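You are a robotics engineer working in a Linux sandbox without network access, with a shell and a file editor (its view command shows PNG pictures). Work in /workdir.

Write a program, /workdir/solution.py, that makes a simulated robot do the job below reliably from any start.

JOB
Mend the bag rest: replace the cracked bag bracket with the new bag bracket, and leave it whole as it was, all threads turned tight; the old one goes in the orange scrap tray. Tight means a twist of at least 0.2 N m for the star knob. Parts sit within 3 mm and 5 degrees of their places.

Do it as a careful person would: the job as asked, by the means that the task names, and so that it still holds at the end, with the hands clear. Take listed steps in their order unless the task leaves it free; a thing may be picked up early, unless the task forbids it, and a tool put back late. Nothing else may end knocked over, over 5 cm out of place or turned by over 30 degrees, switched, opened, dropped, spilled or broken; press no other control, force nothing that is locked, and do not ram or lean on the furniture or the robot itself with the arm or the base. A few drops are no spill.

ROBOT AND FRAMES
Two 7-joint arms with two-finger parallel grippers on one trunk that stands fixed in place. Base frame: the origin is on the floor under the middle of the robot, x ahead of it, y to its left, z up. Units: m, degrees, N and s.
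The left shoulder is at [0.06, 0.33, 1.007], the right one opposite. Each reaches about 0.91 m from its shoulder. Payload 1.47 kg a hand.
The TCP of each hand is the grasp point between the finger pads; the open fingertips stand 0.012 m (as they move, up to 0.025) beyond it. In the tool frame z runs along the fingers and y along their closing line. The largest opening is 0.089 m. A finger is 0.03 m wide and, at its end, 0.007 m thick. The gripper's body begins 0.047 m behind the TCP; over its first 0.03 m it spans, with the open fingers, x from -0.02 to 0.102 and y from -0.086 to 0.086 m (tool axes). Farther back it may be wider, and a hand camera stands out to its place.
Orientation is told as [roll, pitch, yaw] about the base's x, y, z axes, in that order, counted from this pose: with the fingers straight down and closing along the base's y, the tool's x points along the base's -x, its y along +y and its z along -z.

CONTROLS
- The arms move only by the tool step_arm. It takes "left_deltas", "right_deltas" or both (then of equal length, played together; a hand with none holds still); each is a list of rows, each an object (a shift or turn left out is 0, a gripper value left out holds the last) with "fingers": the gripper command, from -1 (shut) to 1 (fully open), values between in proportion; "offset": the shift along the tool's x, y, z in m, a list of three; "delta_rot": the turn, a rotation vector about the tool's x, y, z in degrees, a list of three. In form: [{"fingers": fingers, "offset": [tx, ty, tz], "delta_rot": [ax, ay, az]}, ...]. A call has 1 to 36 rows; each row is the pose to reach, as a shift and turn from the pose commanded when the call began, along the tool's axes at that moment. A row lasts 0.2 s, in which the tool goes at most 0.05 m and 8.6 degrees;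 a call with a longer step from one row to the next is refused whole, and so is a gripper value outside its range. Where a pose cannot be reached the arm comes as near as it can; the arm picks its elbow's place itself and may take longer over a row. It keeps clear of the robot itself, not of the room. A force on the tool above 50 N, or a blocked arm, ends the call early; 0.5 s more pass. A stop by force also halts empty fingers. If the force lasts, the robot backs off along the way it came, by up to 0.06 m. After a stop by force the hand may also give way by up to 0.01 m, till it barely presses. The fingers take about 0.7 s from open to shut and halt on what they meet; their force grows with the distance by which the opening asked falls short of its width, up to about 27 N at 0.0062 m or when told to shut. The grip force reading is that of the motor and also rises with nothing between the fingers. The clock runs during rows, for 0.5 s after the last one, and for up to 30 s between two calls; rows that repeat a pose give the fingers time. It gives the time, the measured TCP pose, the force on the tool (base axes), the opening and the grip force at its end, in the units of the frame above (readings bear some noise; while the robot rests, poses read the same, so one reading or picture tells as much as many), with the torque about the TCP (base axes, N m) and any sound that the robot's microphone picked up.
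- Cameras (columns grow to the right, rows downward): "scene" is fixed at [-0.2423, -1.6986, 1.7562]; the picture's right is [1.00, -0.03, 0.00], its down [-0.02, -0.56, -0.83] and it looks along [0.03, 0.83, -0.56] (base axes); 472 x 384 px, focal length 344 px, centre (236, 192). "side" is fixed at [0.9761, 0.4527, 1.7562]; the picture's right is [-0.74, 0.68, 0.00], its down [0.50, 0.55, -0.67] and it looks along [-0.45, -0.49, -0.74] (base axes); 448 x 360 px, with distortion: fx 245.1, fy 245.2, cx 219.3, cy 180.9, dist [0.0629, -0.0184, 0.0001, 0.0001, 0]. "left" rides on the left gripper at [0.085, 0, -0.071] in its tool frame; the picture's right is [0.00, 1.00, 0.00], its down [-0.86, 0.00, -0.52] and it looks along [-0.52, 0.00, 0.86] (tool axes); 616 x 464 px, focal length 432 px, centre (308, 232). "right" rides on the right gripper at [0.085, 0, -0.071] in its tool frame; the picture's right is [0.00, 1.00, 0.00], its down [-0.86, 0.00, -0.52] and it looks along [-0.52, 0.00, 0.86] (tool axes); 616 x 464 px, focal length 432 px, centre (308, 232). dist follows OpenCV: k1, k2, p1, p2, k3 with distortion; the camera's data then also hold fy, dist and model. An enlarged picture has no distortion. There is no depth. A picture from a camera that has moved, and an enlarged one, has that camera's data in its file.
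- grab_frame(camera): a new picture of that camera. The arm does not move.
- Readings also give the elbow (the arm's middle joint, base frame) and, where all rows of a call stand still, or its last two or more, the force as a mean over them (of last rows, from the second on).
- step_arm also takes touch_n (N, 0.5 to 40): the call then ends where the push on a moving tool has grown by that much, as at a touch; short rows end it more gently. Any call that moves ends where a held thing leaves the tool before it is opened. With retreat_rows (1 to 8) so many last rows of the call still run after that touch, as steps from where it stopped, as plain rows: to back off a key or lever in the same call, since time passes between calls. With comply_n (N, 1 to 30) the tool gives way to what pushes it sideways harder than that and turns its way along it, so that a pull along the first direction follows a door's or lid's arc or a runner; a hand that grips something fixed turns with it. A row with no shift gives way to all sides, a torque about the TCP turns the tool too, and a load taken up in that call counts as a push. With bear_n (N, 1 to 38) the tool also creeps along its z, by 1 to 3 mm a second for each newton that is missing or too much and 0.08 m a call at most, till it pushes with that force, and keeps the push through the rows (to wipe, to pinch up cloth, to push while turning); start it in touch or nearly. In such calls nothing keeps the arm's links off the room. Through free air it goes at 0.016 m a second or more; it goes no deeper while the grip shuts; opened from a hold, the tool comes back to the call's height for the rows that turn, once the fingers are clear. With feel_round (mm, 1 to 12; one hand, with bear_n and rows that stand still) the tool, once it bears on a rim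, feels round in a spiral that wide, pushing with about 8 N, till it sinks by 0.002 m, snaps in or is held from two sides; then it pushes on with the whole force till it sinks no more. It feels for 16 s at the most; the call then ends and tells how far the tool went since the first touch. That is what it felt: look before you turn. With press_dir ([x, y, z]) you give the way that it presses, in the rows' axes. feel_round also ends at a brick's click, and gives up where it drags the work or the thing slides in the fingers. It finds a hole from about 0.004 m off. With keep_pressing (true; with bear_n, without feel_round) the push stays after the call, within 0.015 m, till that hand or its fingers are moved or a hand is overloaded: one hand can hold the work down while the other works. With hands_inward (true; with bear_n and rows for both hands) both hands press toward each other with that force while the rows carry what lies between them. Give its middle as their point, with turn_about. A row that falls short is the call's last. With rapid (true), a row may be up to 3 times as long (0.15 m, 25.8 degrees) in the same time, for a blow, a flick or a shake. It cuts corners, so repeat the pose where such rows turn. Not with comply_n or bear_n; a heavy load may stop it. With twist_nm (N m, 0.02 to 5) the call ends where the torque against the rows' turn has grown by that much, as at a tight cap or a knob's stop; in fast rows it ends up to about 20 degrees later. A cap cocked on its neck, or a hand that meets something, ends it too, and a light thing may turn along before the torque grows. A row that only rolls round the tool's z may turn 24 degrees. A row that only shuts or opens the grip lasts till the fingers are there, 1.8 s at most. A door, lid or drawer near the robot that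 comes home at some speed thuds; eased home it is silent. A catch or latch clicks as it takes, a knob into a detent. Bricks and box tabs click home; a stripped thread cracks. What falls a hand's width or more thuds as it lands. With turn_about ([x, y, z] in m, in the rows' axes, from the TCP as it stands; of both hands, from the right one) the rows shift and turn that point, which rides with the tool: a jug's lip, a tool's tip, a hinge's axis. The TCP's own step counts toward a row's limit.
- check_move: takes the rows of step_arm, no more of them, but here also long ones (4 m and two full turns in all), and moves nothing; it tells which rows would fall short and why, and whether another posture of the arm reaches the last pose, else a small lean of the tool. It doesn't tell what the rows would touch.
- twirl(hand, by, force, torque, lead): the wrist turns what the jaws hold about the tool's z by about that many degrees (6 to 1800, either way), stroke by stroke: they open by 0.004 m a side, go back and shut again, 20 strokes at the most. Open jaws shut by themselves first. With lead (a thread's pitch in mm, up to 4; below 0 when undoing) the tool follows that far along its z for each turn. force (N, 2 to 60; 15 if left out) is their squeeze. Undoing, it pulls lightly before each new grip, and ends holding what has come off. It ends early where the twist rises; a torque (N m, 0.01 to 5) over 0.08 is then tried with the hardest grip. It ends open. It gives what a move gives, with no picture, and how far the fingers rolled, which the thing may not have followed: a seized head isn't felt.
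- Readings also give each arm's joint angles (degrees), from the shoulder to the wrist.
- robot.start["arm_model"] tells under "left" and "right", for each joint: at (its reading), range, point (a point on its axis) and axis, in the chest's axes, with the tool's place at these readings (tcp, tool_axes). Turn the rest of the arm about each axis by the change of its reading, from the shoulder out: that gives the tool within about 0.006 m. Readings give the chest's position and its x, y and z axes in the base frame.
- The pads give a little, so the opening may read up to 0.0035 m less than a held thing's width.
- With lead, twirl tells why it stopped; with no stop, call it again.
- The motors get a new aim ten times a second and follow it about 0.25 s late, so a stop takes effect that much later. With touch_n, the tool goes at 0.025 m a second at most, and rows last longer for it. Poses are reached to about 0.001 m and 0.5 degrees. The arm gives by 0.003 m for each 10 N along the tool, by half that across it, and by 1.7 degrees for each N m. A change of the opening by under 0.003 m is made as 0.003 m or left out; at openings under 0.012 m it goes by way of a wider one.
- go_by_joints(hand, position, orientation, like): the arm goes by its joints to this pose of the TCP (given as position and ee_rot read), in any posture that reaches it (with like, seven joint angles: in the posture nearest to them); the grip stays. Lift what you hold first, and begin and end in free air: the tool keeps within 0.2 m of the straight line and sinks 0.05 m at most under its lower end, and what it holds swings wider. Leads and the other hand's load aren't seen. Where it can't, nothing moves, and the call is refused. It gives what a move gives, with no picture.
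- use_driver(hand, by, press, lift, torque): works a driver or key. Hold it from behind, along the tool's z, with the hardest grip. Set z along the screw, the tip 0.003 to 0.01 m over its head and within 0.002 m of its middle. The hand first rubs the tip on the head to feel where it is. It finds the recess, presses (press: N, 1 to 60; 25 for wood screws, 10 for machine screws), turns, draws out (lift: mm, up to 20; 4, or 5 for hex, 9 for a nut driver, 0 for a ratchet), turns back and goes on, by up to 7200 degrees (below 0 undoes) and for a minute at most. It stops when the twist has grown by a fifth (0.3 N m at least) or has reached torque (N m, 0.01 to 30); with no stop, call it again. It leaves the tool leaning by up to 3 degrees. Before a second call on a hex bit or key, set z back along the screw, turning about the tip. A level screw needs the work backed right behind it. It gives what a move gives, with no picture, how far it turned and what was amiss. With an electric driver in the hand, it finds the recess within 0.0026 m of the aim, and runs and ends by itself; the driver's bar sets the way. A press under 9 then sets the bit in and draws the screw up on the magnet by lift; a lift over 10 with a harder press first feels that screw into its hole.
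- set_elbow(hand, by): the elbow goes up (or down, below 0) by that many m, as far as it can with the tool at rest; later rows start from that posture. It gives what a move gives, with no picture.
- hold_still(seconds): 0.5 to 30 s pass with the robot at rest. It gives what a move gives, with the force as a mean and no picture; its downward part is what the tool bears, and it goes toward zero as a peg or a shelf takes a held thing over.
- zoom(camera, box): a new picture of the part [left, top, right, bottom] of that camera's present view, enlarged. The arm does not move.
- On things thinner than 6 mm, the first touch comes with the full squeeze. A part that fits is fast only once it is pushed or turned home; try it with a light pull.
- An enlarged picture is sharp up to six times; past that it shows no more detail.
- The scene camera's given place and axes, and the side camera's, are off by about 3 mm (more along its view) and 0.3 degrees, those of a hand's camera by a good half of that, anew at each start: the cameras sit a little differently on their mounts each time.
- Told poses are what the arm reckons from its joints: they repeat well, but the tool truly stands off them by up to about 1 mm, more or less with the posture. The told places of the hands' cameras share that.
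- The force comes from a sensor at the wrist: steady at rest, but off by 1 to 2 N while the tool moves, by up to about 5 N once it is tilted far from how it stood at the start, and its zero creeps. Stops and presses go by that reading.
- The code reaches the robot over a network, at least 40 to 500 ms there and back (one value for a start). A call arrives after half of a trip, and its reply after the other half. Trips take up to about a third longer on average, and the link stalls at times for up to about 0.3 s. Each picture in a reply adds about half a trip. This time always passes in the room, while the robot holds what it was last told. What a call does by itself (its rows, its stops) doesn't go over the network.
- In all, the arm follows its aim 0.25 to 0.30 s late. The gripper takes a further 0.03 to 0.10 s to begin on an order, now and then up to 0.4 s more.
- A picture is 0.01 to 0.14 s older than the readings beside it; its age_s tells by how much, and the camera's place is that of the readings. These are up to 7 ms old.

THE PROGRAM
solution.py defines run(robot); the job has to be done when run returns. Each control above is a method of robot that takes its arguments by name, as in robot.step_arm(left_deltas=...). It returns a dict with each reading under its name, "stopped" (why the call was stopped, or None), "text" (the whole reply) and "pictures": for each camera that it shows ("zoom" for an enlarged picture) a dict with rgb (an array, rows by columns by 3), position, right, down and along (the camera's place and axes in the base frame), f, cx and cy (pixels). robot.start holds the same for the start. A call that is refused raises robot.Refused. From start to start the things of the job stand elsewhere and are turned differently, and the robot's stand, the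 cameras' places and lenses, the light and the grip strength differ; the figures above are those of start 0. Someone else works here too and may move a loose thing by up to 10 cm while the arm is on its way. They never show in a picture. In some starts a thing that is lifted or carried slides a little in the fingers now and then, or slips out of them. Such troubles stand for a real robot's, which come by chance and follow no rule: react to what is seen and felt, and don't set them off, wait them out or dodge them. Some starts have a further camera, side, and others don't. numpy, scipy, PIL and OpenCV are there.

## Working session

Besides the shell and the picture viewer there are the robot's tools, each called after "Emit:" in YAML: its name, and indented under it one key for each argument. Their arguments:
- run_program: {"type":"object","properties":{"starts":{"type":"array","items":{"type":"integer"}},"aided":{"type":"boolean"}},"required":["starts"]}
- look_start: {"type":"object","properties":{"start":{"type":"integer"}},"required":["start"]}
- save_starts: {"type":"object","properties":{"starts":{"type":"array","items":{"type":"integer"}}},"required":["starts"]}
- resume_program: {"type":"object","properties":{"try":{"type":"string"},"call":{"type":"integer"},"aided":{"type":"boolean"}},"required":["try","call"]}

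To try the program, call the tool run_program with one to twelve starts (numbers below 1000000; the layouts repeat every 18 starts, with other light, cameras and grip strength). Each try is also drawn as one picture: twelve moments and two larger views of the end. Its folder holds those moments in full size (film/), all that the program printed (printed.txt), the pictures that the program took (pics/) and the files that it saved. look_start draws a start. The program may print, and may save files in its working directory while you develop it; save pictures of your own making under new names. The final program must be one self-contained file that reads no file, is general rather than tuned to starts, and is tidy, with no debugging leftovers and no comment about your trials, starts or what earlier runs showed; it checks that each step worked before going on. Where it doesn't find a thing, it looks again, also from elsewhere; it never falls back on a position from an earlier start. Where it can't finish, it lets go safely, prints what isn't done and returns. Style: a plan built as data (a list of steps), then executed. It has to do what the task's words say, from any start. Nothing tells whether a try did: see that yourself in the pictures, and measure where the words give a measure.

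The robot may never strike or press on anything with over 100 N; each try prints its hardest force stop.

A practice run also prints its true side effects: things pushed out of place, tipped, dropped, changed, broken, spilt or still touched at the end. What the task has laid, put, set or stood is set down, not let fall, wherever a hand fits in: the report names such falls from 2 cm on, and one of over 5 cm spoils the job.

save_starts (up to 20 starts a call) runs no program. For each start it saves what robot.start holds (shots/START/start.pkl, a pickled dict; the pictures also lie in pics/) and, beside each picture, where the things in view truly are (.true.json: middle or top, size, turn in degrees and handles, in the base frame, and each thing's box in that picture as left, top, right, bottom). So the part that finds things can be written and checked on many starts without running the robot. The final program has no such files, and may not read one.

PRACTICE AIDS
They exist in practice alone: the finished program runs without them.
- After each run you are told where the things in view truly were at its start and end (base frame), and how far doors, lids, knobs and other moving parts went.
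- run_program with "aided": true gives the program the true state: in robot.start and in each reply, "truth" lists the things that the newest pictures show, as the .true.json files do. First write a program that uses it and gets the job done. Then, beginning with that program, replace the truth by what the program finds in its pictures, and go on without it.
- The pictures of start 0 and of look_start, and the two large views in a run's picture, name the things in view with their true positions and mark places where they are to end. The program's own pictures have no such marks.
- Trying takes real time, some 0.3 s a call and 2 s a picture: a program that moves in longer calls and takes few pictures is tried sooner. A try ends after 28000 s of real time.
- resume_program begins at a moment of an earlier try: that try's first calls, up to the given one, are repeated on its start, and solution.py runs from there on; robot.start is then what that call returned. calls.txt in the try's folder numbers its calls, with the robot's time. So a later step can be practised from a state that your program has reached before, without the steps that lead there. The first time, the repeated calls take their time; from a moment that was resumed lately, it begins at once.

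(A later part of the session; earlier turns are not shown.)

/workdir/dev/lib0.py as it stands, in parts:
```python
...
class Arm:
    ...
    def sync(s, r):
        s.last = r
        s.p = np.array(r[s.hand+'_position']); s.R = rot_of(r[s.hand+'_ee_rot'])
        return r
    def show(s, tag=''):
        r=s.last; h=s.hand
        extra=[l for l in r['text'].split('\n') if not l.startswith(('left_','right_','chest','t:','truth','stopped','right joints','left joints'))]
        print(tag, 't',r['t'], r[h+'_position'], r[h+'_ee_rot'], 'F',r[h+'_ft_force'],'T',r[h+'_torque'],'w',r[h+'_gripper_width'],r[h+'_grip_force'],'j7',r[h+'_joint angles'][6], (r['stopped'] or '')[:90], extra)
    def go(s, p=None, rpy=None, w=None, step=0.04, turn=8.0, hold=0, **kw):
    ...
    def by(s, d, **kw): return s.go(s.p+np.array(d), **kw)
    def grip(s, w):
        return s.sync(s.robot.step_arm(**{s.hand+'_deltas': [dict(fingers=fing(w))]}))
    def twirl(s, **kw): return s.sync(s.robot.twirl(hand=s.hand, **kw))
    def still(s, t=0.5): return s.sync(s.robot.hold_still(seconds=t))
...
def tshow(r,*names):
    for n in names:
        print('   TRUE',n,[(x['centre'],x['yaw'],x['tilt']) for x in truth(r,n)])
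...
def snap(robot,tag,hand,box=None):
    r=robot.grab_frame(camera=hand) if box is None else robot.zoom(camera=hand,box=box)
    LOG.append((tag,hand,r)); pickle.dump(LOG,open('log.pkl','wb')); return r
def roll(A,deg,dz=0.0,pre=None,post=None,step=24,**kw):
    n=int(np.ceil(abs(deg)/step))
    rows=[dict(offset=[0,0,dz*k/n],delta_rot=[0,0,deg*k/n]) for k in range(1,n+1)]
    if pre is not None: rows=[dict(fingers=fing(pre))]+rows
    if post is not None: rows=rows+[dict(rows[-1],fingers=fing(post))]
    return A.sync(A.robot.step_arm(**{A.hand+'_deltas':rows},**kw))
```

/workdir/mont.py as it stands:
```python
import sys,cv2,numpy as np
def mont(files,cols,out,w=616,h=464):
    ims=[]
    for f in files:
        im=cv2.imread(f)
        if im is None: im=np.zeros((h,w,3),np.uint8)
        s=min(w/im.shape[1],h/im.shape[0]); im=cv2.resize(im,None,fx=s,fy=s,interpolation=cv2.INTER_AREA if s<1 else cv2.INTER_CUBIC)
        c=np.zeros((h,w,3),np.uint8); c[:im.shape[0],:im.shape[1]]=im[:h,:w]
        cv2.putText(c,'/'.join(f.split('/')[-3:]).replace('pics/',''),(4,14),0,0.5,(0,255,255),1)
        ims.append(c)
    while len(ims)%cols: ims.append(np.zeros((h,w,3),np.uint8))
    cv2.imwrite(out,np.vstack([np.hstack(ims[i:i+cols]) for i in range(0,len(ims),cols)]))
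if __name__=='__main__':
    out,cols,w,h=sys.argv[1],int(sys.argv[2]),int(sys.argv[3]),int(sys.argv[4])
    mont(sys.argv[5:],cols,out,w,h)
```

```bash
cd /workdir; d=$(ls -d runs/* | tail -1); head -12 $d/printed.txt | cut -c1-260;  tail -2 $d/calls.txt; python3 mont.py pics/m.png 4 500 377 $(ls $d/pics/*.png | grep -v 000_ | grep -v zoom | tail -12)
```

```text
plate grip t 166.2 [0.6795, -0.0245, 0.8262] [0.1, 0.0, -90.1] F [0.0, -0.3, 0.1] T [0.02, 0.03, 0.0] w 0.024 27.9 j7 -71.6  []
plate up t 168.8 [0.6801, -0.0253, 0.8498] [0.1, 0.0, -90.1] F [0.1, -0.1, -0.6] T [0.01, 0.03, -0.01] w 0.024 28.2 j7 -71.2  []
   TRUE clamp plate [([0.68, -0.026, 0.826], -90.0, 0)]
[0.2, -0.09, -0.52]
set down t 176.1 [0.6798, -0.25, 0.7691] [-0.1, 0.0, -90.0] F [0.4, -0.1, 0.0] T [0.06, 0.03, -0.01] w 0.024 28.1 j7 -95.9 stopped in row 3 (right hand): the force on the tool changed by as much as was asked; the  []
   TRUE clamp plate [([0.68, -0.25, 0.744], -90.0, 0)]
over t 186.6 [0.6799, -0.0253, 0.8568] [0.0, 0.0, 89.9] F [0.4, 0.0, 0.6] T [-0.01, 0.06, 0.0] w 0.05 0.0 j7 -62.9  []
at t 189.8 [0.6803, -0.0246, 0.8076] [0.1, -0.1, 89.9] F [0.0, 0.1, -0.4] T [-0.02, 0.0, 0.01] w 0.05 0.1 j7 -63.3  []
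[0.02, 0.14, -0.27]
grip t 193.2 [0.68, -0.0248, 0.808] [0.1, 0.0, 89.9] F [0.0, -0.5, 0.0] T [0.01, -0.01, 0.02] w 0.036 27.7 j7 -63.3  []
up t 195.9 [0.68, -0.0252, 0.8549] [0.1, 0.0, 90.0] F [0.1, -0.1, -1.4] T [0.01, 0.01, 0.0] w 0.036 28.2 j7 -62.7  []
   TRUE cracked bag bracket [([0.68, -0.025, 0.854], -90.0, 0)]
127 228.0 s grab_frame
128 228.3 s zoom
```

View /workdir/pics/m.png

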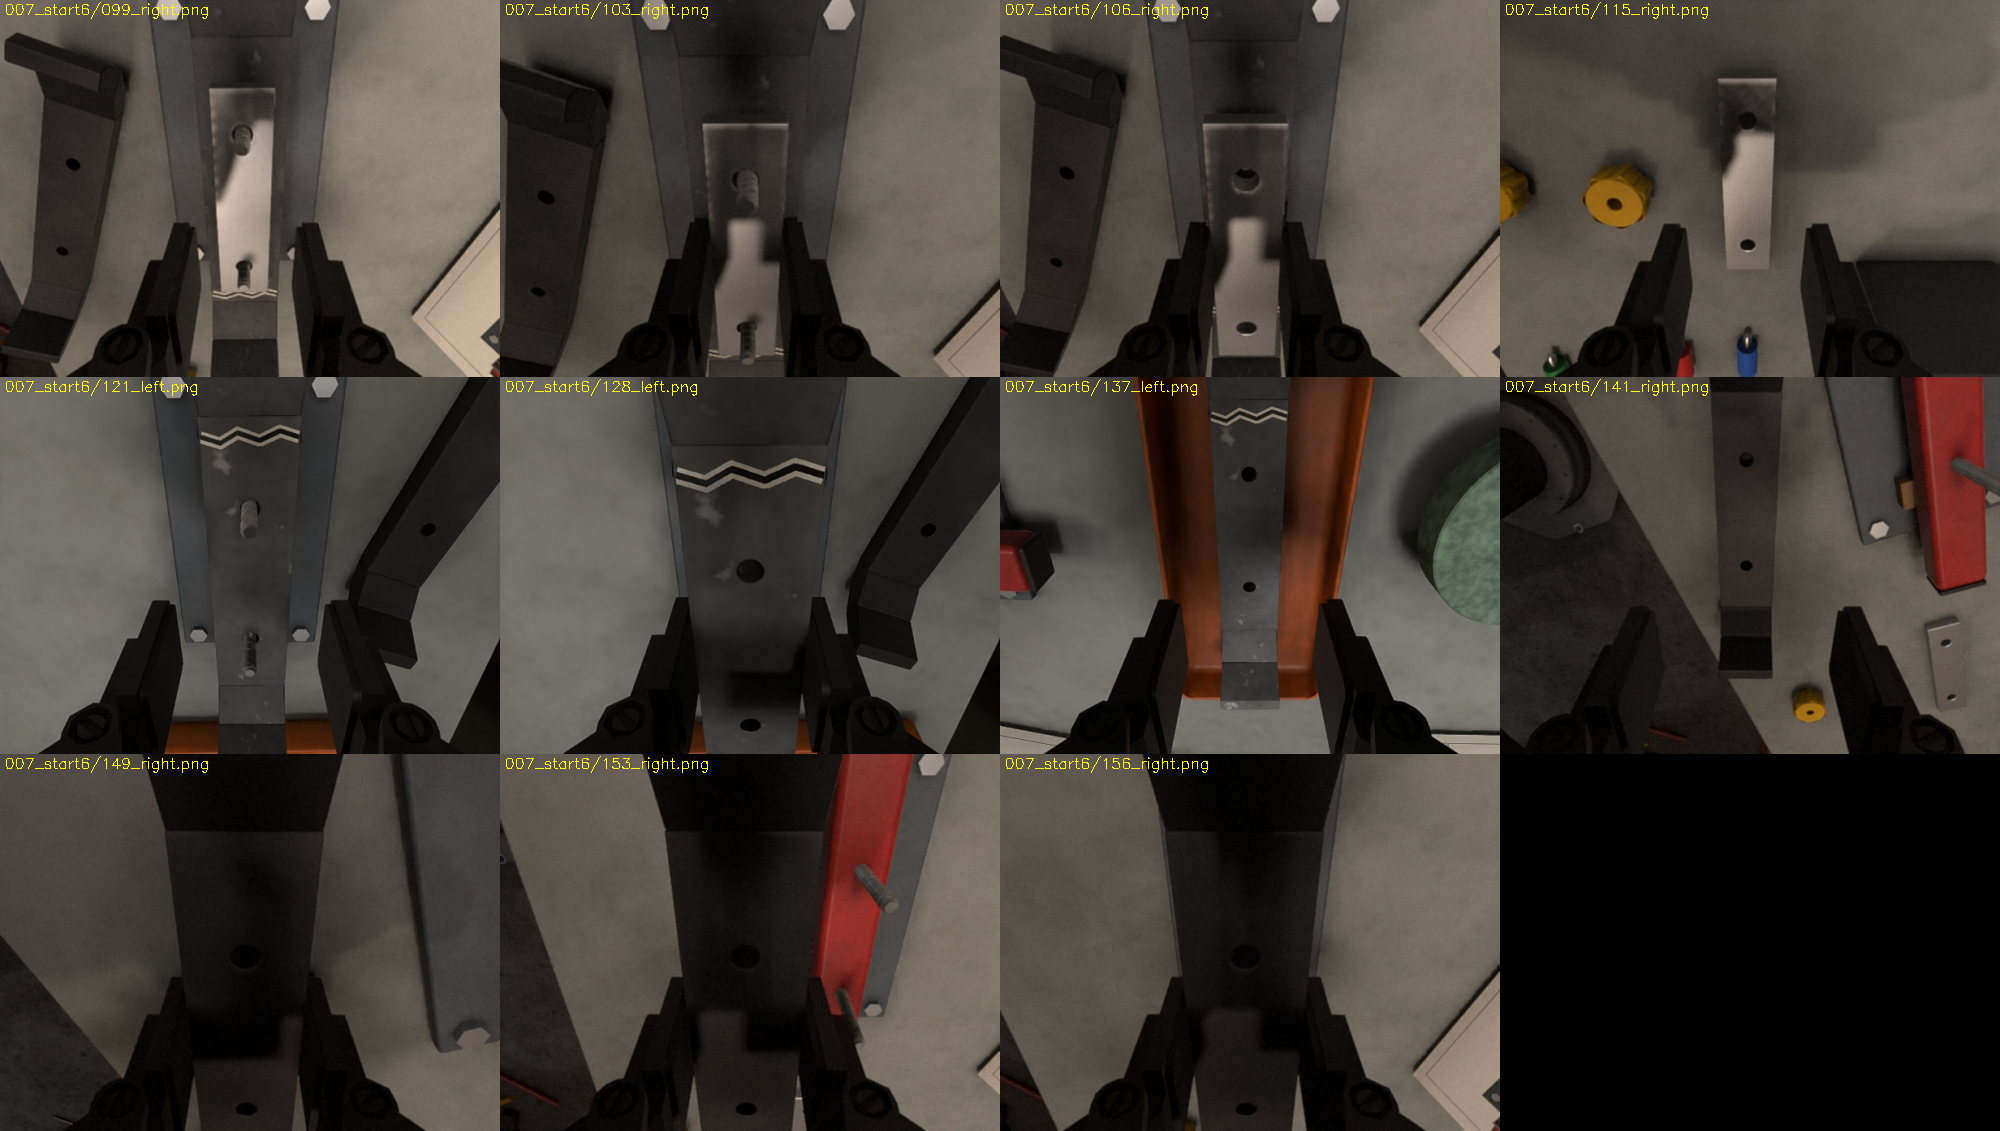

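```bash
cd /workdir && cat > dev/cam.py <<'E'
import numpy as np, json, cv2, pickle
def load(path):
    c=json.load(open(path+'.json')); c={k:(np.array(v) if isinstance(v,list) else v) for k,v in c.items()}
    c['rgb']=cv2.imread(path+'.png')[:,:,::-1].copy(); return c
def proj(c,P):
    d=np.asarray(P,float)-c['position']; z=d@c['along']
    return np.stack([c['cx']+c['f']*(d@c['right'])/z, c['cy']+c['f']*(d@c['down'])/z],-1)
def ray(c,uv):
    uv=np.asarray(uv,float)
    return c['along']+((uv[...,0]-c['cx'])/c['f'])[...,None]*c['right']+((uv[...,1]-c['cy'])/c['f'])[...,None]*c['down']
def hit(c,uv,ax,val):
    r=ray(c,uv); return c['position']+r*((val-c['position'][ax])/r[...,ax])[...,None]
def pics(log):
    return [(t,h,list(r['pictures'].values())[0],r) for t,h,r in pickle.load(open(log,'rb'))]
def gam(im,g=0.5): return (255*(im/255.)**g).astype(np.uint8)
E
python3 - <<'E'
import sys; sys.path.insert(0,'dev')
from cam import *
c=load('runs/002_start0/pics/011_right'); print(c['position'])
pts={'botL':(199,899),'botR':(527,899),'topL':(198,860),'topR':(526,861),'outL':(126,866),'inL':(145,836),'hornoutL':(114,783),'horninL':(135,776),'plateL':(240,855),'plateR':(482,855),'plateTL':(240,838)}
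for k,(u,v) in pts.items():
    print(k,np.round(hit(c,(615.5-u+0.5,463.5-(v-464)+0.5),0,0.662 if 'plate' not in k else 0.668)-[0.68,0.025,0.782],4))
P=pics('runs/007_start6/log.pkl'); print([(i,p[0]) for i,p in enumerate(P)])
ims=[gam(P[i][2]['rgb'],0.6) for i in (1,5,9,11,19,21)]
cv2.imwrite('pics/m.png',np.vstack([np.hstack(ims[:3]),np.hstack(ims[3:])])[:,:,::-1])
E
```

```text
[0.4805 0.05   0.8613]
botL [-0.018   0.0697  0.002 ]
botR [-0.018  -0.066   0.0023]
topL [-0.018   0.0703  0.0179]
topR [-0.018  -0.0658  0.0178]
outL [-0.018   0.1001  0.0154]
inL [-0.018   0.0924  0.0277]
hornoutL [-0.018   0.1057  0.0495]
horninL [-0.018   0.097   0.0525]
plateL [-0.012   0.0538  0.018 ]
plateR [-0.012  -0.05    0.0183]
plateTL [-0.012   0.0539  0.0252]
[(0, 'plate on'), (1, 'plate on z'), (2, 'plate gripped'), (3, 'plate gripped z'), (4, 'plate held'), (5, 'plate held z'), (6, 'plate parked'), (7, 'plate parked z'), (8, 'old on'), (9, 'old on z'), (10, 'old held'), (11, 'old held z'), (12, 'old in tray'), (13, 'old in tray z'), (14, 'new on table'), (15, 'new on table z'), (16, 'new held low'), (17, 'new held low z'), (18, 'studs beside'), (19, 'studs beside z'), (20, 'new held'), (21, 'new held z')]
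```

View /workdir/pics/m.png

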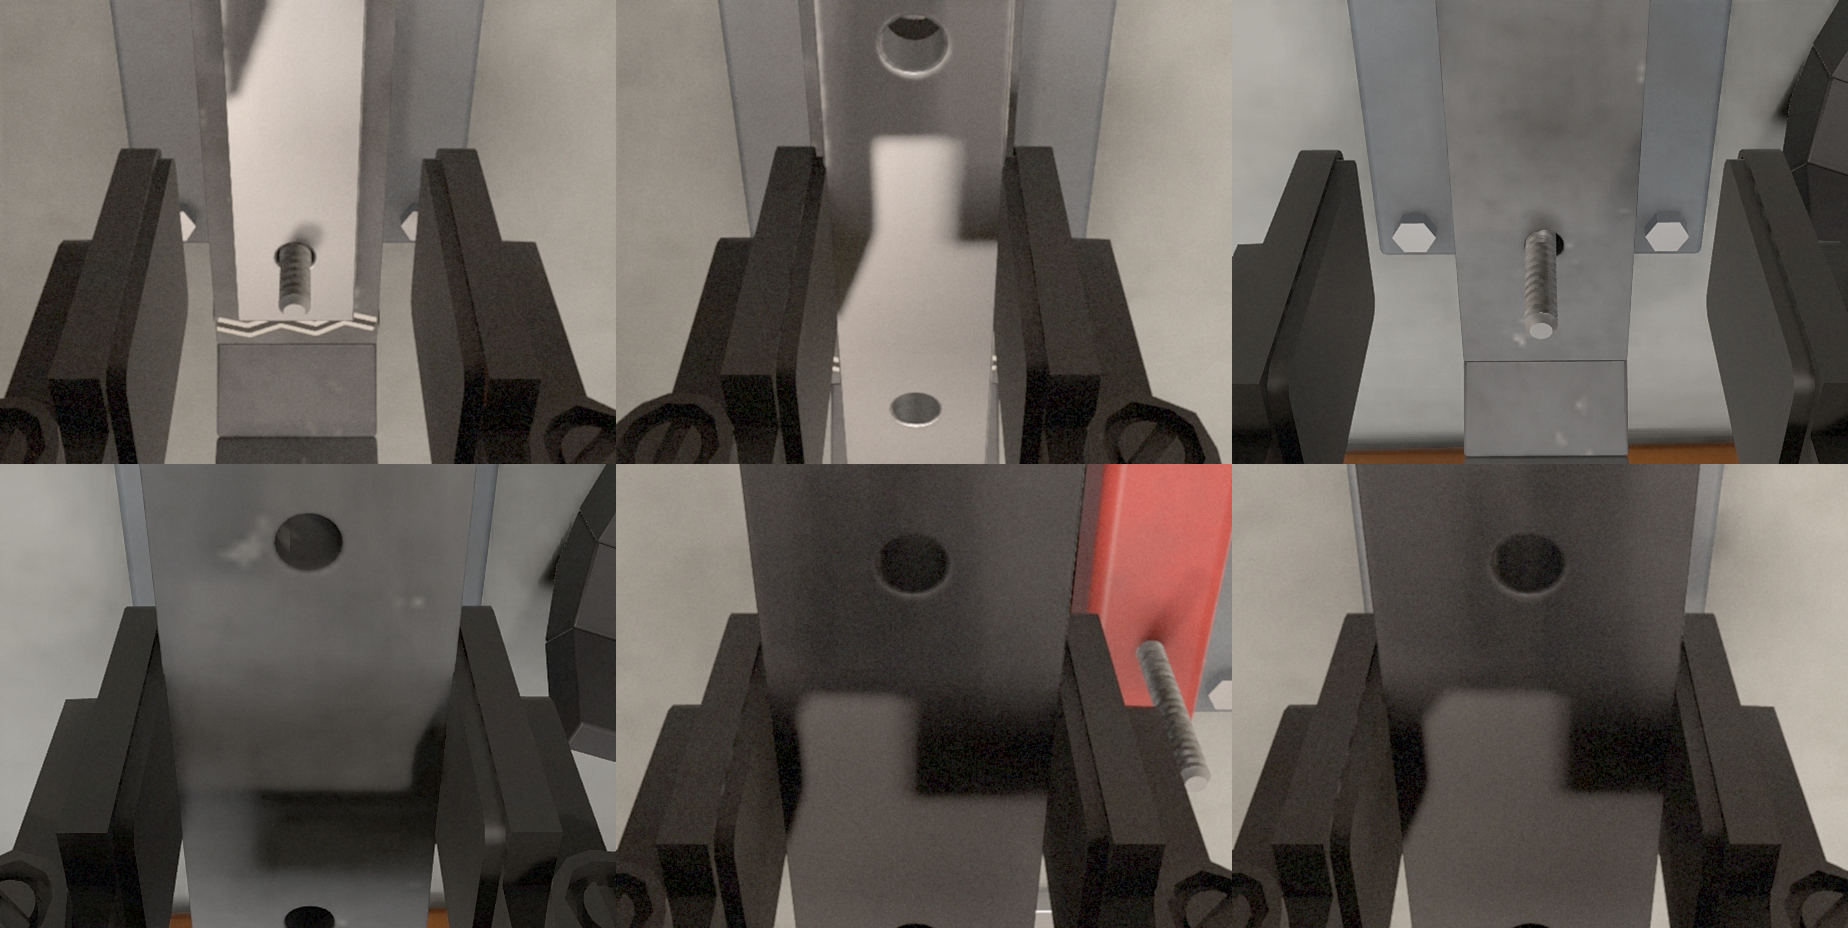

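```bash
cd /workdir && cat dev/lib0.py > solution.py; cat >> solution.py <<'E'
def run(robot):
    R = Arm(robot,'right'); L = Arm(robot,'left')
    X,Y=0.68,-0.025
    for off in ((0.003,0.001),(0.002,0.001),(0,0.003),(0,0.0025),(0.001,0.002)):
        R.go([X+off[0],Y+off[1],0.851],[0,0,-90]); R.show(f'over {off}')
        R.go([X+off[0],Y+off[1],0.835],step=0.003,touch_n=6); R.show('   down')
        R.go([R.p[0],R.p[1],0.851],step=0.01)
    R.go([X,Y+0.001,0.851]); R.go([X,Y+0.001,0.80],step=0.004,touch_n=6); R.show('seated')
    R.grip(0.05); R.by([0,0,0.05]); r=snap(robot,'new on','right'); tshow(r,'new bag bracket')
    R.go([0.68,-0.25,0.86],w=0.04); R.go([0.68,-0.25,0.7675],step=0.02); R.grip(0); R.show('plate')
    R.go([0.68,-0.25,0.86]); R.go([X,Y,0.86]); r=snap(robot,'plate held','right'); tshow(r,'clamp plate')
    R.go([X,Y,0.85]); R.go([X,Y,0.81],step=0.004,touch_n=6); R.show('plate seated')
    R.grip(0.034); R.by([0,0,0.04]); r=snap(robot,'plate on','right'); tshow(r,'clamp plate')
    R.go([0.619,-0.252,0.86],[0,0,-10],w=0.04); R.go([0.619,-0.252,0.7715],step=0.02); R.grip(0); R.show('knob')
    R.go([0.619,-0.252,0.86]); R.go([X,0.009,0.86]); r=snap(robot,'knob held','right'); tshow(r,'star knob')
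    for off in ((0.003,0),(0.002,0),(0,0.002),(0.001,0),(0,0)):
        R.go([X+off[0],0.009+off[1],0.855]); R.show(f'over {off}')
        R.go([X+off[0],0.009+off[1],0.835],step=0.003,touch_n=5); R.show('   down')
        r=snap(robot,'knob down','right'); tshow(r,'star knob')
        if off!=(0,0): R.go([R.p[0],R.p[1],0.855],step=0.003,touch_n=8); R.show('   up')
    R.by([0,0,0.0],bear_n=4,hold=3); R.show('bear')
    for i in range(9):
        roll(R,312,dz=0.0009,pre=0.0,twist_nm=0.15,**({'bear_n':4} if i==0 else {})); R.show('turned')
        r=snap(robot,'knob turned','right'); tshow(r,'star knob')
        if R.last['stopped']: break
        roll(R,-312,pre=0.036)
    R.still(); R.show('still')
    for i in range(6):
        roll(R,3); R.show('more')
        if abs(R.last['right_torque'][2])>0.5: break
E
```

```text
(no output)
```

Emit:
resume_program:
  try: "007_start6"
  call: 128
  aided: true

```text
start 6: the program ran to its end; ended at 382 s after 91 calls; force stops 0; side effects: bb knob0 on the floor; picture: runs/008_start6/film.png
truly, at the start (base frame, m): new bag bracket middle [0.572, -0.061, 0.765], turned -110.0 degrees; clamp plate middle [0.68, -0.025, 0.802], turned -90.0 degrees; star knob middle [0.68, 0.009, 0.815], turned -90.0 degrees; star knob middle [0.68, -0.059, 0.815], turned -90.0 degrees; cracked bag bracket middle [0.68, -0.025, 0.807], turned -90.0 degrees; scrap top [0.666, 0.2, 0.744], turned 2.0 degrees; green grinding wheel middle [0.65, 0.335, 0.78], turned -90.0 degrees; orange scrap tray middle [0.666, 0.2, 0.755], turned 2.0 degrees; round wooden prop middle [0.65, 0.335, 0.755], turned -90.0 degrees; reducing bush middle [0.57, 0.425, 0.749], turned -90.0 degrees; brass hand nut middle [0.645,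 0.438, 0.748], turned -90.0 degrees
truly, at the end (base frame, m): new bag bracket middle [0.68, -0.024, 0.807], turned -92.0 degrees; clamp plate middle [0.621, 0.02, 0.774], turned 168.0 degrees; cracked bag bracket middle [0.667, 0.199, 0.769], turned -178.0 degrees; scrap top [0.666, 0.2, 0.744], turned 2.0 degrees; orange scrap tray middle [0.666, 0.2, 0.755], turned 2.0 degrees; bag rest leaflet middle [0.966, 0.0, 0.873], turned -107.0 degrees; green grinding wheel middle [0.65, 0.335, 0.78], turned -90.0 degrees; round wooden prop middle [0.65, 0.335, 0.755], turned -90.0 degrees; reducing bush middle [0.57, 0.425, 0.749], turned -90.0 degrees; paper blotter middle [0.585, 0.51, 0.758], turned -90.0 degrees; brass hand nut middle [0.645, 0.438, 0.748], turned -90.0 degrees; blotter rest middle [0.585, 0.555, 0.751], turned -90.0 degrees; paper blotter middle [0.585, 0.6, 0.758], turned -90.0 degrees
1] F [-0.1, 0.1, 1.0] T [-0.03, 0.01, 0.0] w 0.0256 28.2 j7 -139.3 stopped in row 3 (right hand): the force on the tool changed by as much as was asked; the  []
   TRUE star knob [([0.68, 0.009, 0.837], -74.0, 4)]
bear t 299.1 [0.6803, 0.009, 0.8585] [0.2, 0.1, -10.1] F [0.5, 0.6, 3.8] T [-0.01, -0.01, 0.0] w 0.0256 27.9 j7 -139.3  []
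turned t 303.8 [0.6798, 0.0088, 0.8583] [0.3, 0.1, 37.8] F [-0.2, 0.4, 4.9] T [-0.03, 0.02, 0.03] w 0.0256 28.0 j7 161.4  []
   TRUE star knob [([0.68, 0.009, 0.837], -26.0, 4)]
turned t 312.5 [0.6797, 0.0086, 0.8545] [0.2, 0.0, 37.9] F [-0.2, 0.7, -0.4] T [-0.07, -0.01, 0.0] w 0.0 22.6 j7 162.0  []
   TRUE star knob []
turned t 321.2 [0.6801, 0.0083, 0.8546] [0.1, 0.0, 38.0] F [0.3, 0.1, -0.1] T [-0.02, 0.04, 0.0] w 0.0 22.7 j7 161.7  []
   TRUE star knob []
turned t 329.5 [0.6802, 0.0084, 0.8533] [0.4, 0.2, 38.1] F [0.3, 0.2, 0.0] T [-0.03, 0.05, 0.0] w 0.0 22.5 j7 161.7  []
   TRUE star knob []
turned t 337.7 [0.6798, 0.0075, 0.852] [0.3, 0.2, 37.8] F [0.2, -0.1, -0.7] T [0.0, 0.01, 0.0] w 0.0 22.7 j7 161.8  []
   TRUE star knob []
turned t 345.9 [0.6798, 0.0076, 0.8519] [0.2, 0.0, 37.7] F [0.1, 0.0, 0.0] T [0.0, 0.02, 0.0] w 0.0 22.3 j7 161.5  []
   TRUE star knob []
turned t 354.2 [0.6802, 0.0079, 0.8503] [0.2, 0.0, 37.8] F [0.2, 0.2, -0.2] T [-0.05, 0.02, 0.01] w 0.0 23.0 j7 161.4  []
   TRUE star knob []
turned t 362.8 [0.6804, 0.008, 0.8504] [0.1, 0.0, 37.7] F [0.0, 0.4, 0.0] T [-0.06, 0.0, 0.0] w 0.0 22.2 j7 161.3  []
   TRUE star knob []
turned t 371.2 [0.6795, 0.0082, 0.8483] [0.3, 0.2, 37.9] F [0.2, 0.3, -0.7] T [-0.05, 0.05, 0.0] w 0.0 23.0 j7 161.2  []
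   TRUE star knob []
still t 376.5 [0.6802, 0.0081, 0.8486] [-0.1, 0.3, -9.9] F [0.1, 0.1, -0.1] T [-0.03, 0.02, 0.0] w 0.036 0.0 j7 -137.3  []
more t 377.5 [0.6801, 0.0082, 0.8486] [-0.1, 0.3, -12.8] F [0.1, 0.2, -0.1] T [-0.04, 0.03, 0.0] w 0.036 0.1 j7 -134.6  []
more t 378.4 [0.6801, 0.0081, 0.8486] [-0.1, 0.3, -15.9] F [0.1, 0.1, -0.1] T [-0.03, 0.02, 0.0] w 0.036 0.1 j7 -131.6  []
more t 379.3 [0.6801, 0.0081, 0.8486] [-0.1, 0.4, -19.0] F [0.0, 0.2, 0.0] T [-0.04, 0.01, 0.0] w 0.036 0.1 j7 -128.6  []
more t 380.3 [0.6801, 0.008, 0.8485] [-0.1, 0.4, -22.0] F [0.2, 0.1, -0.1] T [-0.02, 0.04, 0.0] w 0.036 0.1 j7 -125.8  []
more t 381.2 [0.6801, 0.0079, 0.8485] [-0.1, 0.4, -25.1] F [0.1, 0.3, 0.0] T [-0.05, 0.01, 0.0] w 0.036 0.1 j7 -122.9  []
more t 382.2 [0.68, 0.008, 0.8486] [-0.1, 0.4, -27.9] F [0.2, 0.2, -0.1] T [-0.03, 0.03, 0.0] w 0.036 0.0 j7 -120.2  []
```

```bash
cd /workdir; d=$(ls -d runs/* | tail -1); head -42 $d/printed.txt | cut -c1-200 | sed 's/stopped in row/STOP/; s/(right hand): the force on.*//' ;  tail -2 $d/calls.txt
```

```text
over (0.003, 0.001) t 229.4 [0.6834, -0.0239, 0.8513] [0.1, 0.1, -90.2] F [-0.4, 0.0, -0.8] T [-0.01, -0.07, 0.0] w 0.036 27.6 j7 -67.9  []
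   down t 231.2 [0.6837, -0.024, 0.8453] [0.0, 0.1, -90.2] F [-0.1, -0.1, 0.4] T [0.0, 0.03, 0.0] w 0.036 28.4 j7 -67.9 STOP 6 
over (0.002, 0.001) t 233.1 [0.6822, -0.0253, 0.8504] [0.1, 0.1, -90.2] F [-0.1, 0.1, -1.0] T [-0.02, -0.01, -0.01] w 0.036 28.3 j7 -67.9  []
   down t 234.9 [0.6824, -0.0237, 0.8454] [0.1, 0.1, -90.1] F [0.1, 0.0, 0.0] T [-0.03, 0.0, 0.0] w 0.036 27.2 j7 -67.8 STOP 6 
over (0, 0.003) t 236.8 [0.6805, -0.0221, 0.8509] [0.1, 0.1, -89.7] F [-0.1, -0.1, -1.0] T [0.02, -0.01, 0.0] w 0.036 28.6 j7 -68.0  []
   down t 238.7 [0.6795, -0.0224, 0.8349] [0.0, 0.0, -89.7] F [0.0, -0.4, -1.0] T [-0.03, 0.01, -0.01] w 0.036 28.0 j7 -68.1  []
over (0, 0.0025) t 240.8 [0.6808, -0.022, 0.8509] [-0.3, -0.2, -90.2] F [-0.1, 0.1, -1.1] T [-0.02, -0.01, 0.0] w 0.036 27.5 j7 -67.3  []
   down t 242.7 [0.6799, -0.0228, 0.8351] [-0.3, -0.2, -90.2] F [0.0, 0.0, -0.9] T [0.0, 0.0, -0.01] w 0.036 28.3 j7 -67.4  []
over (0.001, 0.002) t 245.0 [0.6809, -0.0236, 0.8505] [0.1, 0.1, -89.7] F [0.0, -0.2, -1.1] T [0.02, 0.0, 0.0] w 0.036 27.4 j7 -67.9  []
   down t 246.8 [0.6812, -0.0225, 0.8435] [0.1, -0.2, -89.8] F [-0.2, 0.0, -0.9] T [-0.01, 0.04, -0.02] w 0.036 27.7 j7 -67.6 STOP 6 
seated t 252.0 [0.6798, -0.0237, 0.8071] [0.0, -0.1, -89.8] F [-0.3, -0.4, 0.0] T [0.1, 0.03, 0.02] w 0.036 27.8 j7 -67.8 STOP 13 
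   TRUE new bag bracket [([0.68, -0.025, 0.807], -90.0, 0)]
plate t 261.0 [0.6804, -0.2512, 0.7675] [0.1, -0.1, -89.8] F [0.2, 0.1, 0.0] T [0.0, 0.02, -0.01] w 0.024 27.6 j7 -88.9  []
   TRUE clamp plate [([0.68, -0.024, 0.837], -90.0, 0)]
plate seated t 267.4 [0.6799, -0.0243, 0.8478] [0.3, 0.0, -89.8] F [0.1, 0.2, 0.4] T [-0.02, 0.02, 0.0] w 0.024 27.8 j7 -66.7 STOP 4 
   TRUE clamp plate [([0.68, -0.023, 0.824], -90.0, 0)]
knob t 275.9 [0.6191, -0.2518, 0.7711] [0.0, 0.0, -9.9] F [0.0, 0.2, 0.2] T [-0.03, 0.0, 0.0] w 0.0256 28.2 j7 -160.8  []
   TRUE star knob [([0.681, 0.009, 0.838], -73.0, 0)]
over (0.003, 0) t 280.8 [0.6833, 0.0094, 0.8591] [0.2, 0.2, -9.9] F [-1.0, -0.2, 3.7] T [-0.05, 0.03, -0.01] w 0.0256 27.9 j7 -139.9  []
   down t 282.1 [0.6838, 0.0092, 0.859] [0.1, 0.4, -9.9] F [0.2, -0.1, 0.4] T [-0.01, 0.0, 0.0] w 0.0256 27.5 j7 -140.0 STOP 3 
   TRUE star knob [([0.684, 0.009, 0.837], -73.0, 1)]
   up t 283.6 [0.6836, 0.0094, 0.8589] [0.2, 0.1, -9.9] F [0.6, 0.5, 4.5] T [-0.03, 0.0, 0.01] w 0.0256 28.1 j7 -139.9  []
over (0.002, 0) t 284.6 [0.6834, 0.0093, 0.8589] [0.4, -0.2, -9.9] F [0.8, 0.0, 8.4] T [-0.1, -0.02, 0.01] w 0.0256 27.8 j7 -139.8  []
   down t 285.9 [0.6827, 0.0088, 0.8588] [0.1, 0.0, -9.9] F [-0.1, 0.1, 1.1] T [0.03, -0.01, 0.0] w 0.0256 27.9 j7 -139.7 STOP 3 
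   TRUE star knob [([0.683, 0.009, 0.837], -73.0, 2)]
   up t 287.4 [0.6822, 0.0092, 0.8585] [0.2, -0.1, -9.9] F [-1.3, -0.8, 5.3] T [-0.02, 0.07, 0.0] w 0.0256 27.6 j7 -139.6  []
over (0, 0.002) t 288.3 [0.682, 0.0094, 0.8585] [0.2, -0.5, -10.1] F [1.1, -2.2, 7.7] T [-0.11, -0.04, 0.01] w 0.0256 28.2 j7 -139.3  []
   down t 289.6 [0.6816, 0.0102, 0.8588] [-0.1, -0.1, -10.1] F [-0.2, -0.6, 1.1] T [0.01, 0.01, 0.0] w 0.0256 27.7 j7 -139.2 STOP 3 
   TRUE star knob [([0.682, 0.01, 0.837], -74.0, 2)]
   up t 291.1 [0.6807, 0.0108, 0.8588] [0.3, 0.1, -10.2] F [-1.0, -1.0, 5.3] T [-0.05, 0.05, 0.0] w 0.0256 28.3 j7 -139.3  []
over (0.001, 0) t 292.0 [0.6809, 0.0108, 0.8587] [0.5, 0.0, -10.1] F [-3.0, 0.3, 9.3] T [-0.07, 0.1, -0.03] w 0.0256 27.6 j7 -139.4  []
   down t 293.5 [0.681, 0.0104, 0.8584] [0.3, 0.1, -10.0] F [0.5, 0.3, 0.6] T [0.01, 0.01, 0.0] w 0.0256 28.0 j7 -139.4 STOP 4 
   TRUE star knob [([0.681, 0.01, 0.837], -74.0, 5)]
   up t 295.0 [0.6816, 0.0103, 0.8582] [0.1, 0.2, -10.1] F [0.6, 0.8, 3.9] T [0.04, -0.02, 0.0] w 0.0256 27.3 j7 -139.4  []
over (0, 0) t 295.9 [0.6806, 0.0098, 0.8582] [0.4, 0.0, -10.1] F [2.0, 1.8, 6.2] T [0.04, -0.05, 0.01] w 0.0256 28.4 j7 -139.4  []
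   down t 297.2 [0.68, 0.0089, 0.8585] [0.4, 0.0, -10.1] F [-0.1, 0.1, 1.0] T [-0.03, 0.01, 0.0] w 0.0256 28.2 j7 -139.3 STOP 3 
   TRUE star knob [([0.68, 0.009, 0.837], -74.0, 4)]
bear t 299.1 [0.6803, 0.009, 0.8585] [0.2, 0.1, -10.1] F [0.5, 0.6, 3.8] T [-0.01, -0.01, 0.0] w 0.0256 27.9 j7 -139.3  []
turned t 303.8 [0.6798, 0.0088, 0.8583] [0.3, 0.1, 37.8] F [-0.2, 0.4, 4.9] T [-0.03, 0.02, 0.03] w 0.0256 28.0 j7 161.4  []
   TRUE star knob [([0.68, 0.009, 0.837], -26.0, 4)]
turned t 312.5 [0.6797, 0.0086, 0.8545] [0.2, 0.0, 37.9] F [-0.2, 0.7, -0.4] T [-0.07, -0.01, 0.0] w 0.0 22.6 j7 162.0  []
   TRUE star knob []
218 381.2 s step_arm
219 382.2 s step_arm
```

```bash
cd /workdir && cat dev/lib0.py > solution.py; cat >> solution.py <<'E'
def feel(A,n=6,w=3):
    A.sync(A.robot.step_arm(**{A.hand+'_deltas':[dict(offset=[0,0,0])]*2},bear_n=n,feel_round=w)); A.show('   felt'); print('   ',A.last['stopped'])
def run(robot):
    R = Arm(robot,'right'); L = Arm(robot,'left')
    X,Y=0.68,-0.025
    for off,yaw in (((0.0025,0.001),-90),((-0.001,-0.001),-91.5)):
        R.go([X+off[0],Y+off[1],0.849],[0,0,yaw]); R.show(f'over {off}')
        feel(R)
        if yaw==-90: R.go([R.p[0],R.p[1],0.851],step=0.005); R.show('out')
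    if R.p[2]>0.81:
        R.go([R.p[0],R.p[1],0.80],step=0.004,touch_n=8); R.show('seated')
    if R.p[2]>0.81: return
    R.grip(0.05); R.by([0,0,0.05]); r=snap(robot,'new on','right'); tshow(r,'new bag bracket')
    R.go([0.68,-0.25,0.86],[0,0,-90],w=0.04); R.go([0.68,-0.25,0.7675],step=0.02); R.grip(0); R.show('plate')
    R.go([0.68,-0.25,0.86]); R.go([X,Y,0.86]); r=snap(robot,'plate held','right'); tshow(r,'clamp plate')
    R.go([X+0.001,Y+0.001,0.851]); feel(R)
    r=snap(robot,'plate held','right'); tshow(r,'clamp plate')
    if R.p[2]>0.83: return
    R.grip(0.034); R.by([0,0,0.04]); r=snap(robot,'plate on','right'); tshow(r,'clamp plate')
    R.go([0.619,-0.252,0.86],[0,0,-10],w=0.04); R.go([0.619,-0.252,0.7715],step=0.02); R.grip(0); R.show('knob')
    R.go([0.619,-0.252,0.86]); R.go([X,0.009,0.86]); r=snap(robot,'knob held','right'); tshow(r,'star knob')
    for off in ((0.002,0),(0,0.002),(0,0.001),(-0.001,0)):
        R.go([X+off[0],0.009+off[1],0.856]); R.show(f'over {off}')
        R.go([X+off[0],0.009+off[1],0.835],step=0.003,touch_n=5); R.show('   down')
        r=snap(robot,'knob down','right'); tshow(r,'star knob')
        R.go([R.p[0],R.p[1],0.856],step=0.003,touch_n=8); R.show('   up')
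    R.go([X+0.001,0.011,0.855]); feel(R,4)
    r=snap(robot,'knob felt','right'); tshow(r,'star knob')
    if R.p[2]>0.847: return
    for i in range(9):
        roll(R,312,dz=0.0009,pre=0.0,twist_nm=0.15,**({'bear_n':4} if i==0 else {})); R.show('turned')
        r=snap(robot,'knob turned','right'); tshow(r,'star knob')
        if R.last['stopped']: break
        if i==0:
            p=R.p.copy(); R.by([0,0,0.004],step=0.002,touch_n=4); R.show('pull')
            if not R.last['stopped']: return
        roll(R,-312,pre=0.036)
    R.still(); R.show('still')
    for i in range(6):
        roll(R,3); R.show('more')
        if abs(R.last['right_torque'][2])>0.5: break
E
```

```text
(no output)
```

Emit:
resume_program:
  try: "007_start6"
  call: 128
  aided: true

```text
start 6: the program ran to its end; ended at 310 s after 48 calls; force stops 0; side effects: bb knob0 is still touched; picture: runs/009_start6/film.png
truly, at the start (base frame, m): new bag bracket middle [0.572, -0.061, 0.765], turned -110.0 degrees; clamp plate middle [0.68, -0.025, 0.802], turned -90.0 degrees; star knob middle [0.68, 0.009, 0.815], turned -90.0 degrees; star knob middle [0.68, -0.059, 0.815], turned -90.0 degrees; cracked bag bracket middle [0.68, -0.025, 0.807], turned -90.0 degrees; scrap top [0.666, 0.2, 0.744], turned 2.0 degrees; green grinding wheel middle [0.65, 0.335, 0.78], turned -90.0 degrees; orange scrap tray middle [0.666, 0.2, 0.755], turned 2.0 degrees; round wooden prop middle [0.65, 0.335, 0.755], turned -90.0 degrees; reducing bush middle [0.57, 0.425, 0.749], turned -90.0 degrees; brass hand nut middle [0.645, 0.438, 0.748], turned -90.0 degrees
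truly, at the end (base frame, m): new bag bracket middle [0.681, -0.026, 0.807], turned -91.0 degrees; clamp plate middle [0.68, -0.025, 0.802], turned -90.0 degrees; star knob middle [0.68, 0.009, 0.82], turned -26.0 degrees; cracked bag bracket middle [0.667, 0.199, 0.769], turned -178.0 degrees; scrap top [0.666, 0.2, 0.744], turned 2.0 degrees; orange scrap tray middle [0.666, 0.2, 0.755], turned 2.0 degrees; bag rest leaflet middle [0.966, 0.0, 0.873], turned -107.0 degrees; green grinding wheel middle [0.65, 0.335, 0.78], turned -90.0 degrees; round wooden prop middle [0.65, 0.335, 0.755], turned -90.0 degrees; reducing bush middle [0.57, 0.425, 0.749], turned -90.0 degrees; paper blotter middle [0.585, 0.51, 0.758], turned -90.0 degrees; brass hand nut middle [0.645, 0.438, 0.748], turned -90.0 degrees; blotter rest middle [0.585, 0.555, 0.751], turned -90.0 degrees; paper blotter middle [0.585, 0.6, 0.758], turned -90.0 degrees
4] T [-0.01, 0.01, 0.0] w 0.0256 28.5 j7 -139.5  []
over (0, 0.002) t 285.2 [0.6811, 0.011, 0.8561] [-0.1, 0.1, -10.0] F [0.1, 0.1, 0.0] T [-0.02, 0.01, 0.01] w 0.0256 27.7 j7 -139.4  []
   down t 286.6 [0.6802, 0.0109, 0.8513] [-0.1, 0.2, -10.0] F [0.0, -0.6, 0.5] T [-0.03, 0.02, 0.0] w 0.0256 27.9 j7 -139.3 stopped in row 4 (right hand): the force on the tool changed by as much as was asked; the  []
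   TRUE star knob [([0.68, 0.011, 0.829], -73.0, 0)]
   up t 288.1 [0.68, 0.0113, 0.8566] [0.0, 0.1, -10.0] F [0.2, 0.1, 0.0] T [-0.01, 0.03, 0.0] w 0.0256 27.5 j7 -139.3  []
over (0, 0.001) t 289.0 [0.68, 0.0098, 0.8561] [0.0, 0.1, -10.0] F [0.1, 0.0, -0.1] T [0.0, 0.02, 0.0] w 0.0256 27.7 j7 -139.4  []
   down t 290.8 [0.68, 0.0096, 0.8492] [-0.1, 0.2, -10.0] F [0.0, -0.3, -0.2] T [-0.03, 0.01, 0.0] w 0.0256 28.4 j7 -139.3 stopped in row 5 (right hand): the force on the tool changed by as much as was asked; the  []
   TRUE star knob [([0.68, 0.009, 0.827], -73.0, 0)]
   up t 292.4 [0.6801, 0.0102, 0.8562] [0.0, 0.1, -10.0] F [0.0, 0.0, -0.1] T [-0.01, 0.01, 0.0] w 0.0256 27.4 j7 -139.3  []
over (-0.001, 0) t 293.4 [0.6788, 0.0081, 0.856] [-0.1, 0.2, -10.0] F [0.1, -0.1, -0.3] T [0.01, 0.02, 0.0] w 0.0256 28.2 j7 -139.3  []
   down t 295.7 [0.68, 0.009, 0.8434] [0.0, 0.1, -10.0] F [0.3, -0.3, 0.6] T [0.01, -0.01, 0.01] w 0.0256 28.3 j7 -139.3 stopped in row 8 (right hand): the force on the tool changed by as much as was asked; the  []
   TRUE star knob [([0.68, 0.009, 0.821], -73.0, 0)]
   up t 297.4 [0.6796, 0.009, 0.8436] [-0.1, 0.1, -10.0] F [1.4, 0.6, 0.1] T [-0.01, -0.01, 0.0] w 0.0256 28.0 j7 -139.2 stopped in row 3 (right hand): the force on the tool changed by as much as was asked; the  []
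   felt t 304.3 [0.6798, 0.0092, 0.8432] [-0.2, -0.1, -10.0] F [2.2, 0.2, 0.1] T [-0.08, 0.02, 0.01] w 0.0256 27.7 j7 -139.0 stopped in row 2 (right hand): it sank and bears again, or is held from two sides; the com ['the right tool went since the first touch: [-0.0007, -0.0019, -0.0077]']
    stopped in row 2 (right hand): it sank and bears again, or is held from two sides; the commanded pose is now the measured one
   TRUE star knob [([0.68, 0.009, 0.821], -73.0, 0)]
turned t 308.7 [0.68, 0.0086, 0.8422] [-0.1, 0.1, 38.0] F [-0.5, -0.4, 3.5] T [-0.03, 0.03, 0.02] w 0.0256 28.1 j7 160.6  []
   TRUE star knob [([0.68, 0.009, 0.82], -26.0, 0)]
pull t 310.3 [0.68, 0.0086, 0.8422] [-0.2, 0.1, 38.0] F [1.1, 0.9, -3.0] T [-0.07, -0.07, -0.01] w 0.0256 27.7 j7 160.6  []
```

```bash
cd /workdir; d=$(ls -d runs/* | tail -1); head -36 $d/printed.txt | cut -c1-330 | sed 's/stopped in row/STOP/; s/(right hand): the force on.*//' ;  tail -2 $d/calls.txt
```

```text
over (0.0025, 0.001) t 230.2 [0.6822, -0.0241, 0.8491] [0.1, 0.1, -90.2] F [0.1, 0.1, -1.0] T [-0.02, 0.02, -0.01] w 0.036 28.2 j7 -67.9  []
   felt t 237.5 [0.68, -0.0226, 0.8073] [0.0, 0.1, -90.0] F [-0.2, 0.0, -0.1] T [0.02, 0.01, 0.02] w 0.036 27.3 j7 -68.0 STOP 2 (right hand): it sank and bears again, or is held from two sides; the com ['the right tool went since the first touch: [-0.0029, 0.0009, -0.038]']
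    STOP 2 (right hand): it sank and bears again, or is held from two sides; the commanded pose is now the measured one
out t 240.1 [0.6803, -0.0227, 0.8506] [0.0, 0.1, -90.0] F [0.0, -0.1, -1.4] T [0.01, 0.01, 0.0] w 0.036 27.1 j7 -67.5  []
over (-0.001, -0.001) t 241.0 [0.6788, -0.0252, 0.8495] [0.0, 0.1, -91.3] F [0.1, 0.1, -0.8] T [-0.01, 0.02, 0.0] w 0.036 28.3 j7 -66.6  []
   felt t 246.0 [0.6805, -0.0245, 0.8073] [0.0, 0.1, -90.7] F [0.2, 0.1, -0.5] T [0.01, 0.02, 0.0] w 0.036 27.8 j7 -67.2 STOP 2 (right hand): it sank and bears again, or is held from two sides; the com ['the right tool went since the first touch: [0.0013, 0.0004, -0.0374]']
    STOP 2 (right hand): it sank and bears again, or is held from two sides; the commanded pose is now the measured one
   TRUE new bag bracket [([0.681, -0.026, 0.807], -91.0, 0)]
plate t 255.0 [0.6796, -0.2518, 0.768] [0.1, 0.2, -90.2] F [0.1, -0.3, 0.0] T [0.07, -0.01, -0.01] w 0.024 28.2 j7 -89.0  []
   TRUE clamp plate [([0.679, -0.023, 0.835], -90.0, 0)]
   felt t 266.0 [0.6802, -0.0267, 0.8259] [0.1, 0.2, -90.1] F [0.0, -0.1, 0.5] T [-0.02, 0.0, 0.0] w 0.024 27.7 j7 -67.0 STOP 2 (right hand): it sank and bears again, or is held from two sides; the com ['the right tool went since the first touch: [-0.0012, -0.0026, -0.022]']
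    STOP 2 (right hand): it sank and bears again, or is held from two sides; the commanded pose is now the measured one
   TRUE clamp plate [([0.68, -0.025, 0.802], -90.0, 0)]
   TRUE clamp plate [([0.68, -0.025, 0.802], -90.0, 0)]
knob t 274.9 [0.6194, -0.2519, 0.7714] [-0.1, 0.1, -10.0] F [0.1, 0.0, 0.1] T [-0.01, 0.02, 0.0] w 0.0256 27.4 j7 -160.6  []
   TRUE star knob [([0.681, 0.009, 0.838], -73.0, 0)]
over (0.002, 0) t 281.2 [0.6813, 0.009, 0.8548] [-0.1, 0.1, -10.0] F [0.0, 0.1, 0.0] T [-0.01, 0.01, 0.01] w 0.0256 27.9 j7 -139.5  []
   down t 282.8 [0.681, 0.009, 0.8501] [-0.1, 0.2, -10.0] F [-0.6, -0.2, 0.2] T [0.01, 0.07, 0.0] w 0.0256 27.8 j7 -139.5 STOP 4 
   TRUE star knob [([0.681, 0.009, 0.828], -73.0, 0)]
   up t 284.2 [0.681, 0.0094, 0.856] [-0.1, 0.1, -10.0] F [0.0, 0.0, -0.4] T [-0.01, 0.01, 0.0] w 0.0256 28.5 j7 -139.5  []
over (0, 0.002) t 285.2 [0.6811, 0.011, 0.8561] [-0.1, 0.1, -10.0] F [0.1, 0.1, 0.0] T [-0.02, 0.01, 0.01] w 0.0256 27.7 j7 -139.4  []
   down t 286.6 [0.6802, 0.0109, 0.8513] [-0.1, 0.2, -10.0] F [0.0, -0.6, 0.5] T [-0.03, 0.02, 0.0] w 0.0256 27.9 j7 -139.3 STOP 4 
   TRUE star knob [([0.68, 0.011, 0.829], -73.0, 0)]
   up t 288.1 [0.68, 0.0113, 0.8566] [0.0, 0.1, -10.0] F [0.2, 0.1, 0.0] T [-0.01, 0.03, 0.0] w 0.0256 27.5 j7 -139.3  []
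over (0, 0.001) t 289.0 [0.68, 0.0098, 0.8561] [0.0, 0.1, -10.0] F [0.1, 0.0, -0.1] T [0.0, 0.02, 0.0] w 0.0256 27.7 j7 -139.4  []
   down t 290.8 [0.68, 0.0096, 0.8492] [-0.1, 0.2, -10.0] F [0.0, -0.3, -0.2] T [-0.03, 0.01, 0.0] w 0.0256 28.4 j7 -139.3 STOP 5 
   TRUE star knob [([0.68, 0.009, 0.827], -73.0, 0)]
   up t 292.4 [0.6801, 0.0102, 0.8562] [0.0, 0.1, -10.0] F [0.0, 0.0, -0.1] T [-0.01, 0.01, 0.0] w 0.0256 27.4 j7 -139.3  []
over (-0.001, 0) t 293.4 [0.6788, 0.0081, 0.856] [-0.1, 0.2, -10.0] F [0.1, -0.1, -0.3] T [0.01, 0.02, 0.0] w 0.0256 28.2 j7 -139.3  []
   down t 295.7 [0.68, 0.009, 0.8434] [0.0, 0.1, -10.0] F [0.3, -0.3, 0.6] T [0.01, -0.01, 0.01] w 0.0256 28.3 j7 -139.3 STOP 8 
   TRUE star knob [([0.68, 0.009, 0.821], -73.0, 0)]
   up t 297.4 [0.6796, 0.009, 0.8436] [-0.1, 0.1, -10.0] F [1.4, 0.6, 0.1] T [-0.01, -0.01, 0.0] w 0.0256 28.0 j7 -139.2 STOP 3 
   felt t 304.3 [0.6798, 0.0092, 0.8432] [-0.2, -0.1, -10.0] F [2.2, 0.2, 0.1] T [-0.08, 0.02, 0.01] w 0.0256 27.7 j7 -139.0 STOP 2 (right hand): it sank and bears again, or is held from two sides; the com ['the right tool went since the first touch: [-0.0007, -0.0019, -0.0077]']
    STOP 2 (right hand): it sank and bears again, or is held from two sides; the commanded pose is now the measured one
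   TRUE star knob [([0.68, 0.009, 0.821], -73.0, 0)]
turned t 308.7 [0.68, 0.0086, 0.8422] [-0.1, 0.1, 38.0] F [-0.5, -0.4, 3.5] T [-0.03, 0.03, 0.02] w 0.0256 28.1 j7 160.6  []
175 308.9 s grab_frame
176 310.3 s step_arm
```

```bash
cd /workdir && cat dev/lib0.py > solution.py; cat >> solution.py <<'E'
def run(robot):
    R = Arm(robot,'right'); L = Arm(robot,'left')
    for i in range(9):
        roll(R,-312,pre=0.036)
        roll(R,312,dz=0.0009,pre=0.0,twist_nm=0.12); R.show('turned')
        r=snap(robot,'knob turned','right'); tshow(r,'star knob')
        if R.last['stopped']: print(R.last['stopped']); break
    R.still(); R.show('still')
    R.grip(0.036); roll(R,-60); R.still(); R.show('free'); R.grip(0); R.still(); R.show('regrip')
    for i in range(14):
        roll(R,3); R.show('more')
        if abs(R.last['right_torque'][2])>0.6: break
    r=snap(robot,'knob turned','right'); tshow(r,'star knob')
    R.grip(0.036)
    R.twirl(by=90,lead=1.0,torque=0.35); R.show('twirl'); print(R.last['stopped'])
E
```

```text
(no output)
```

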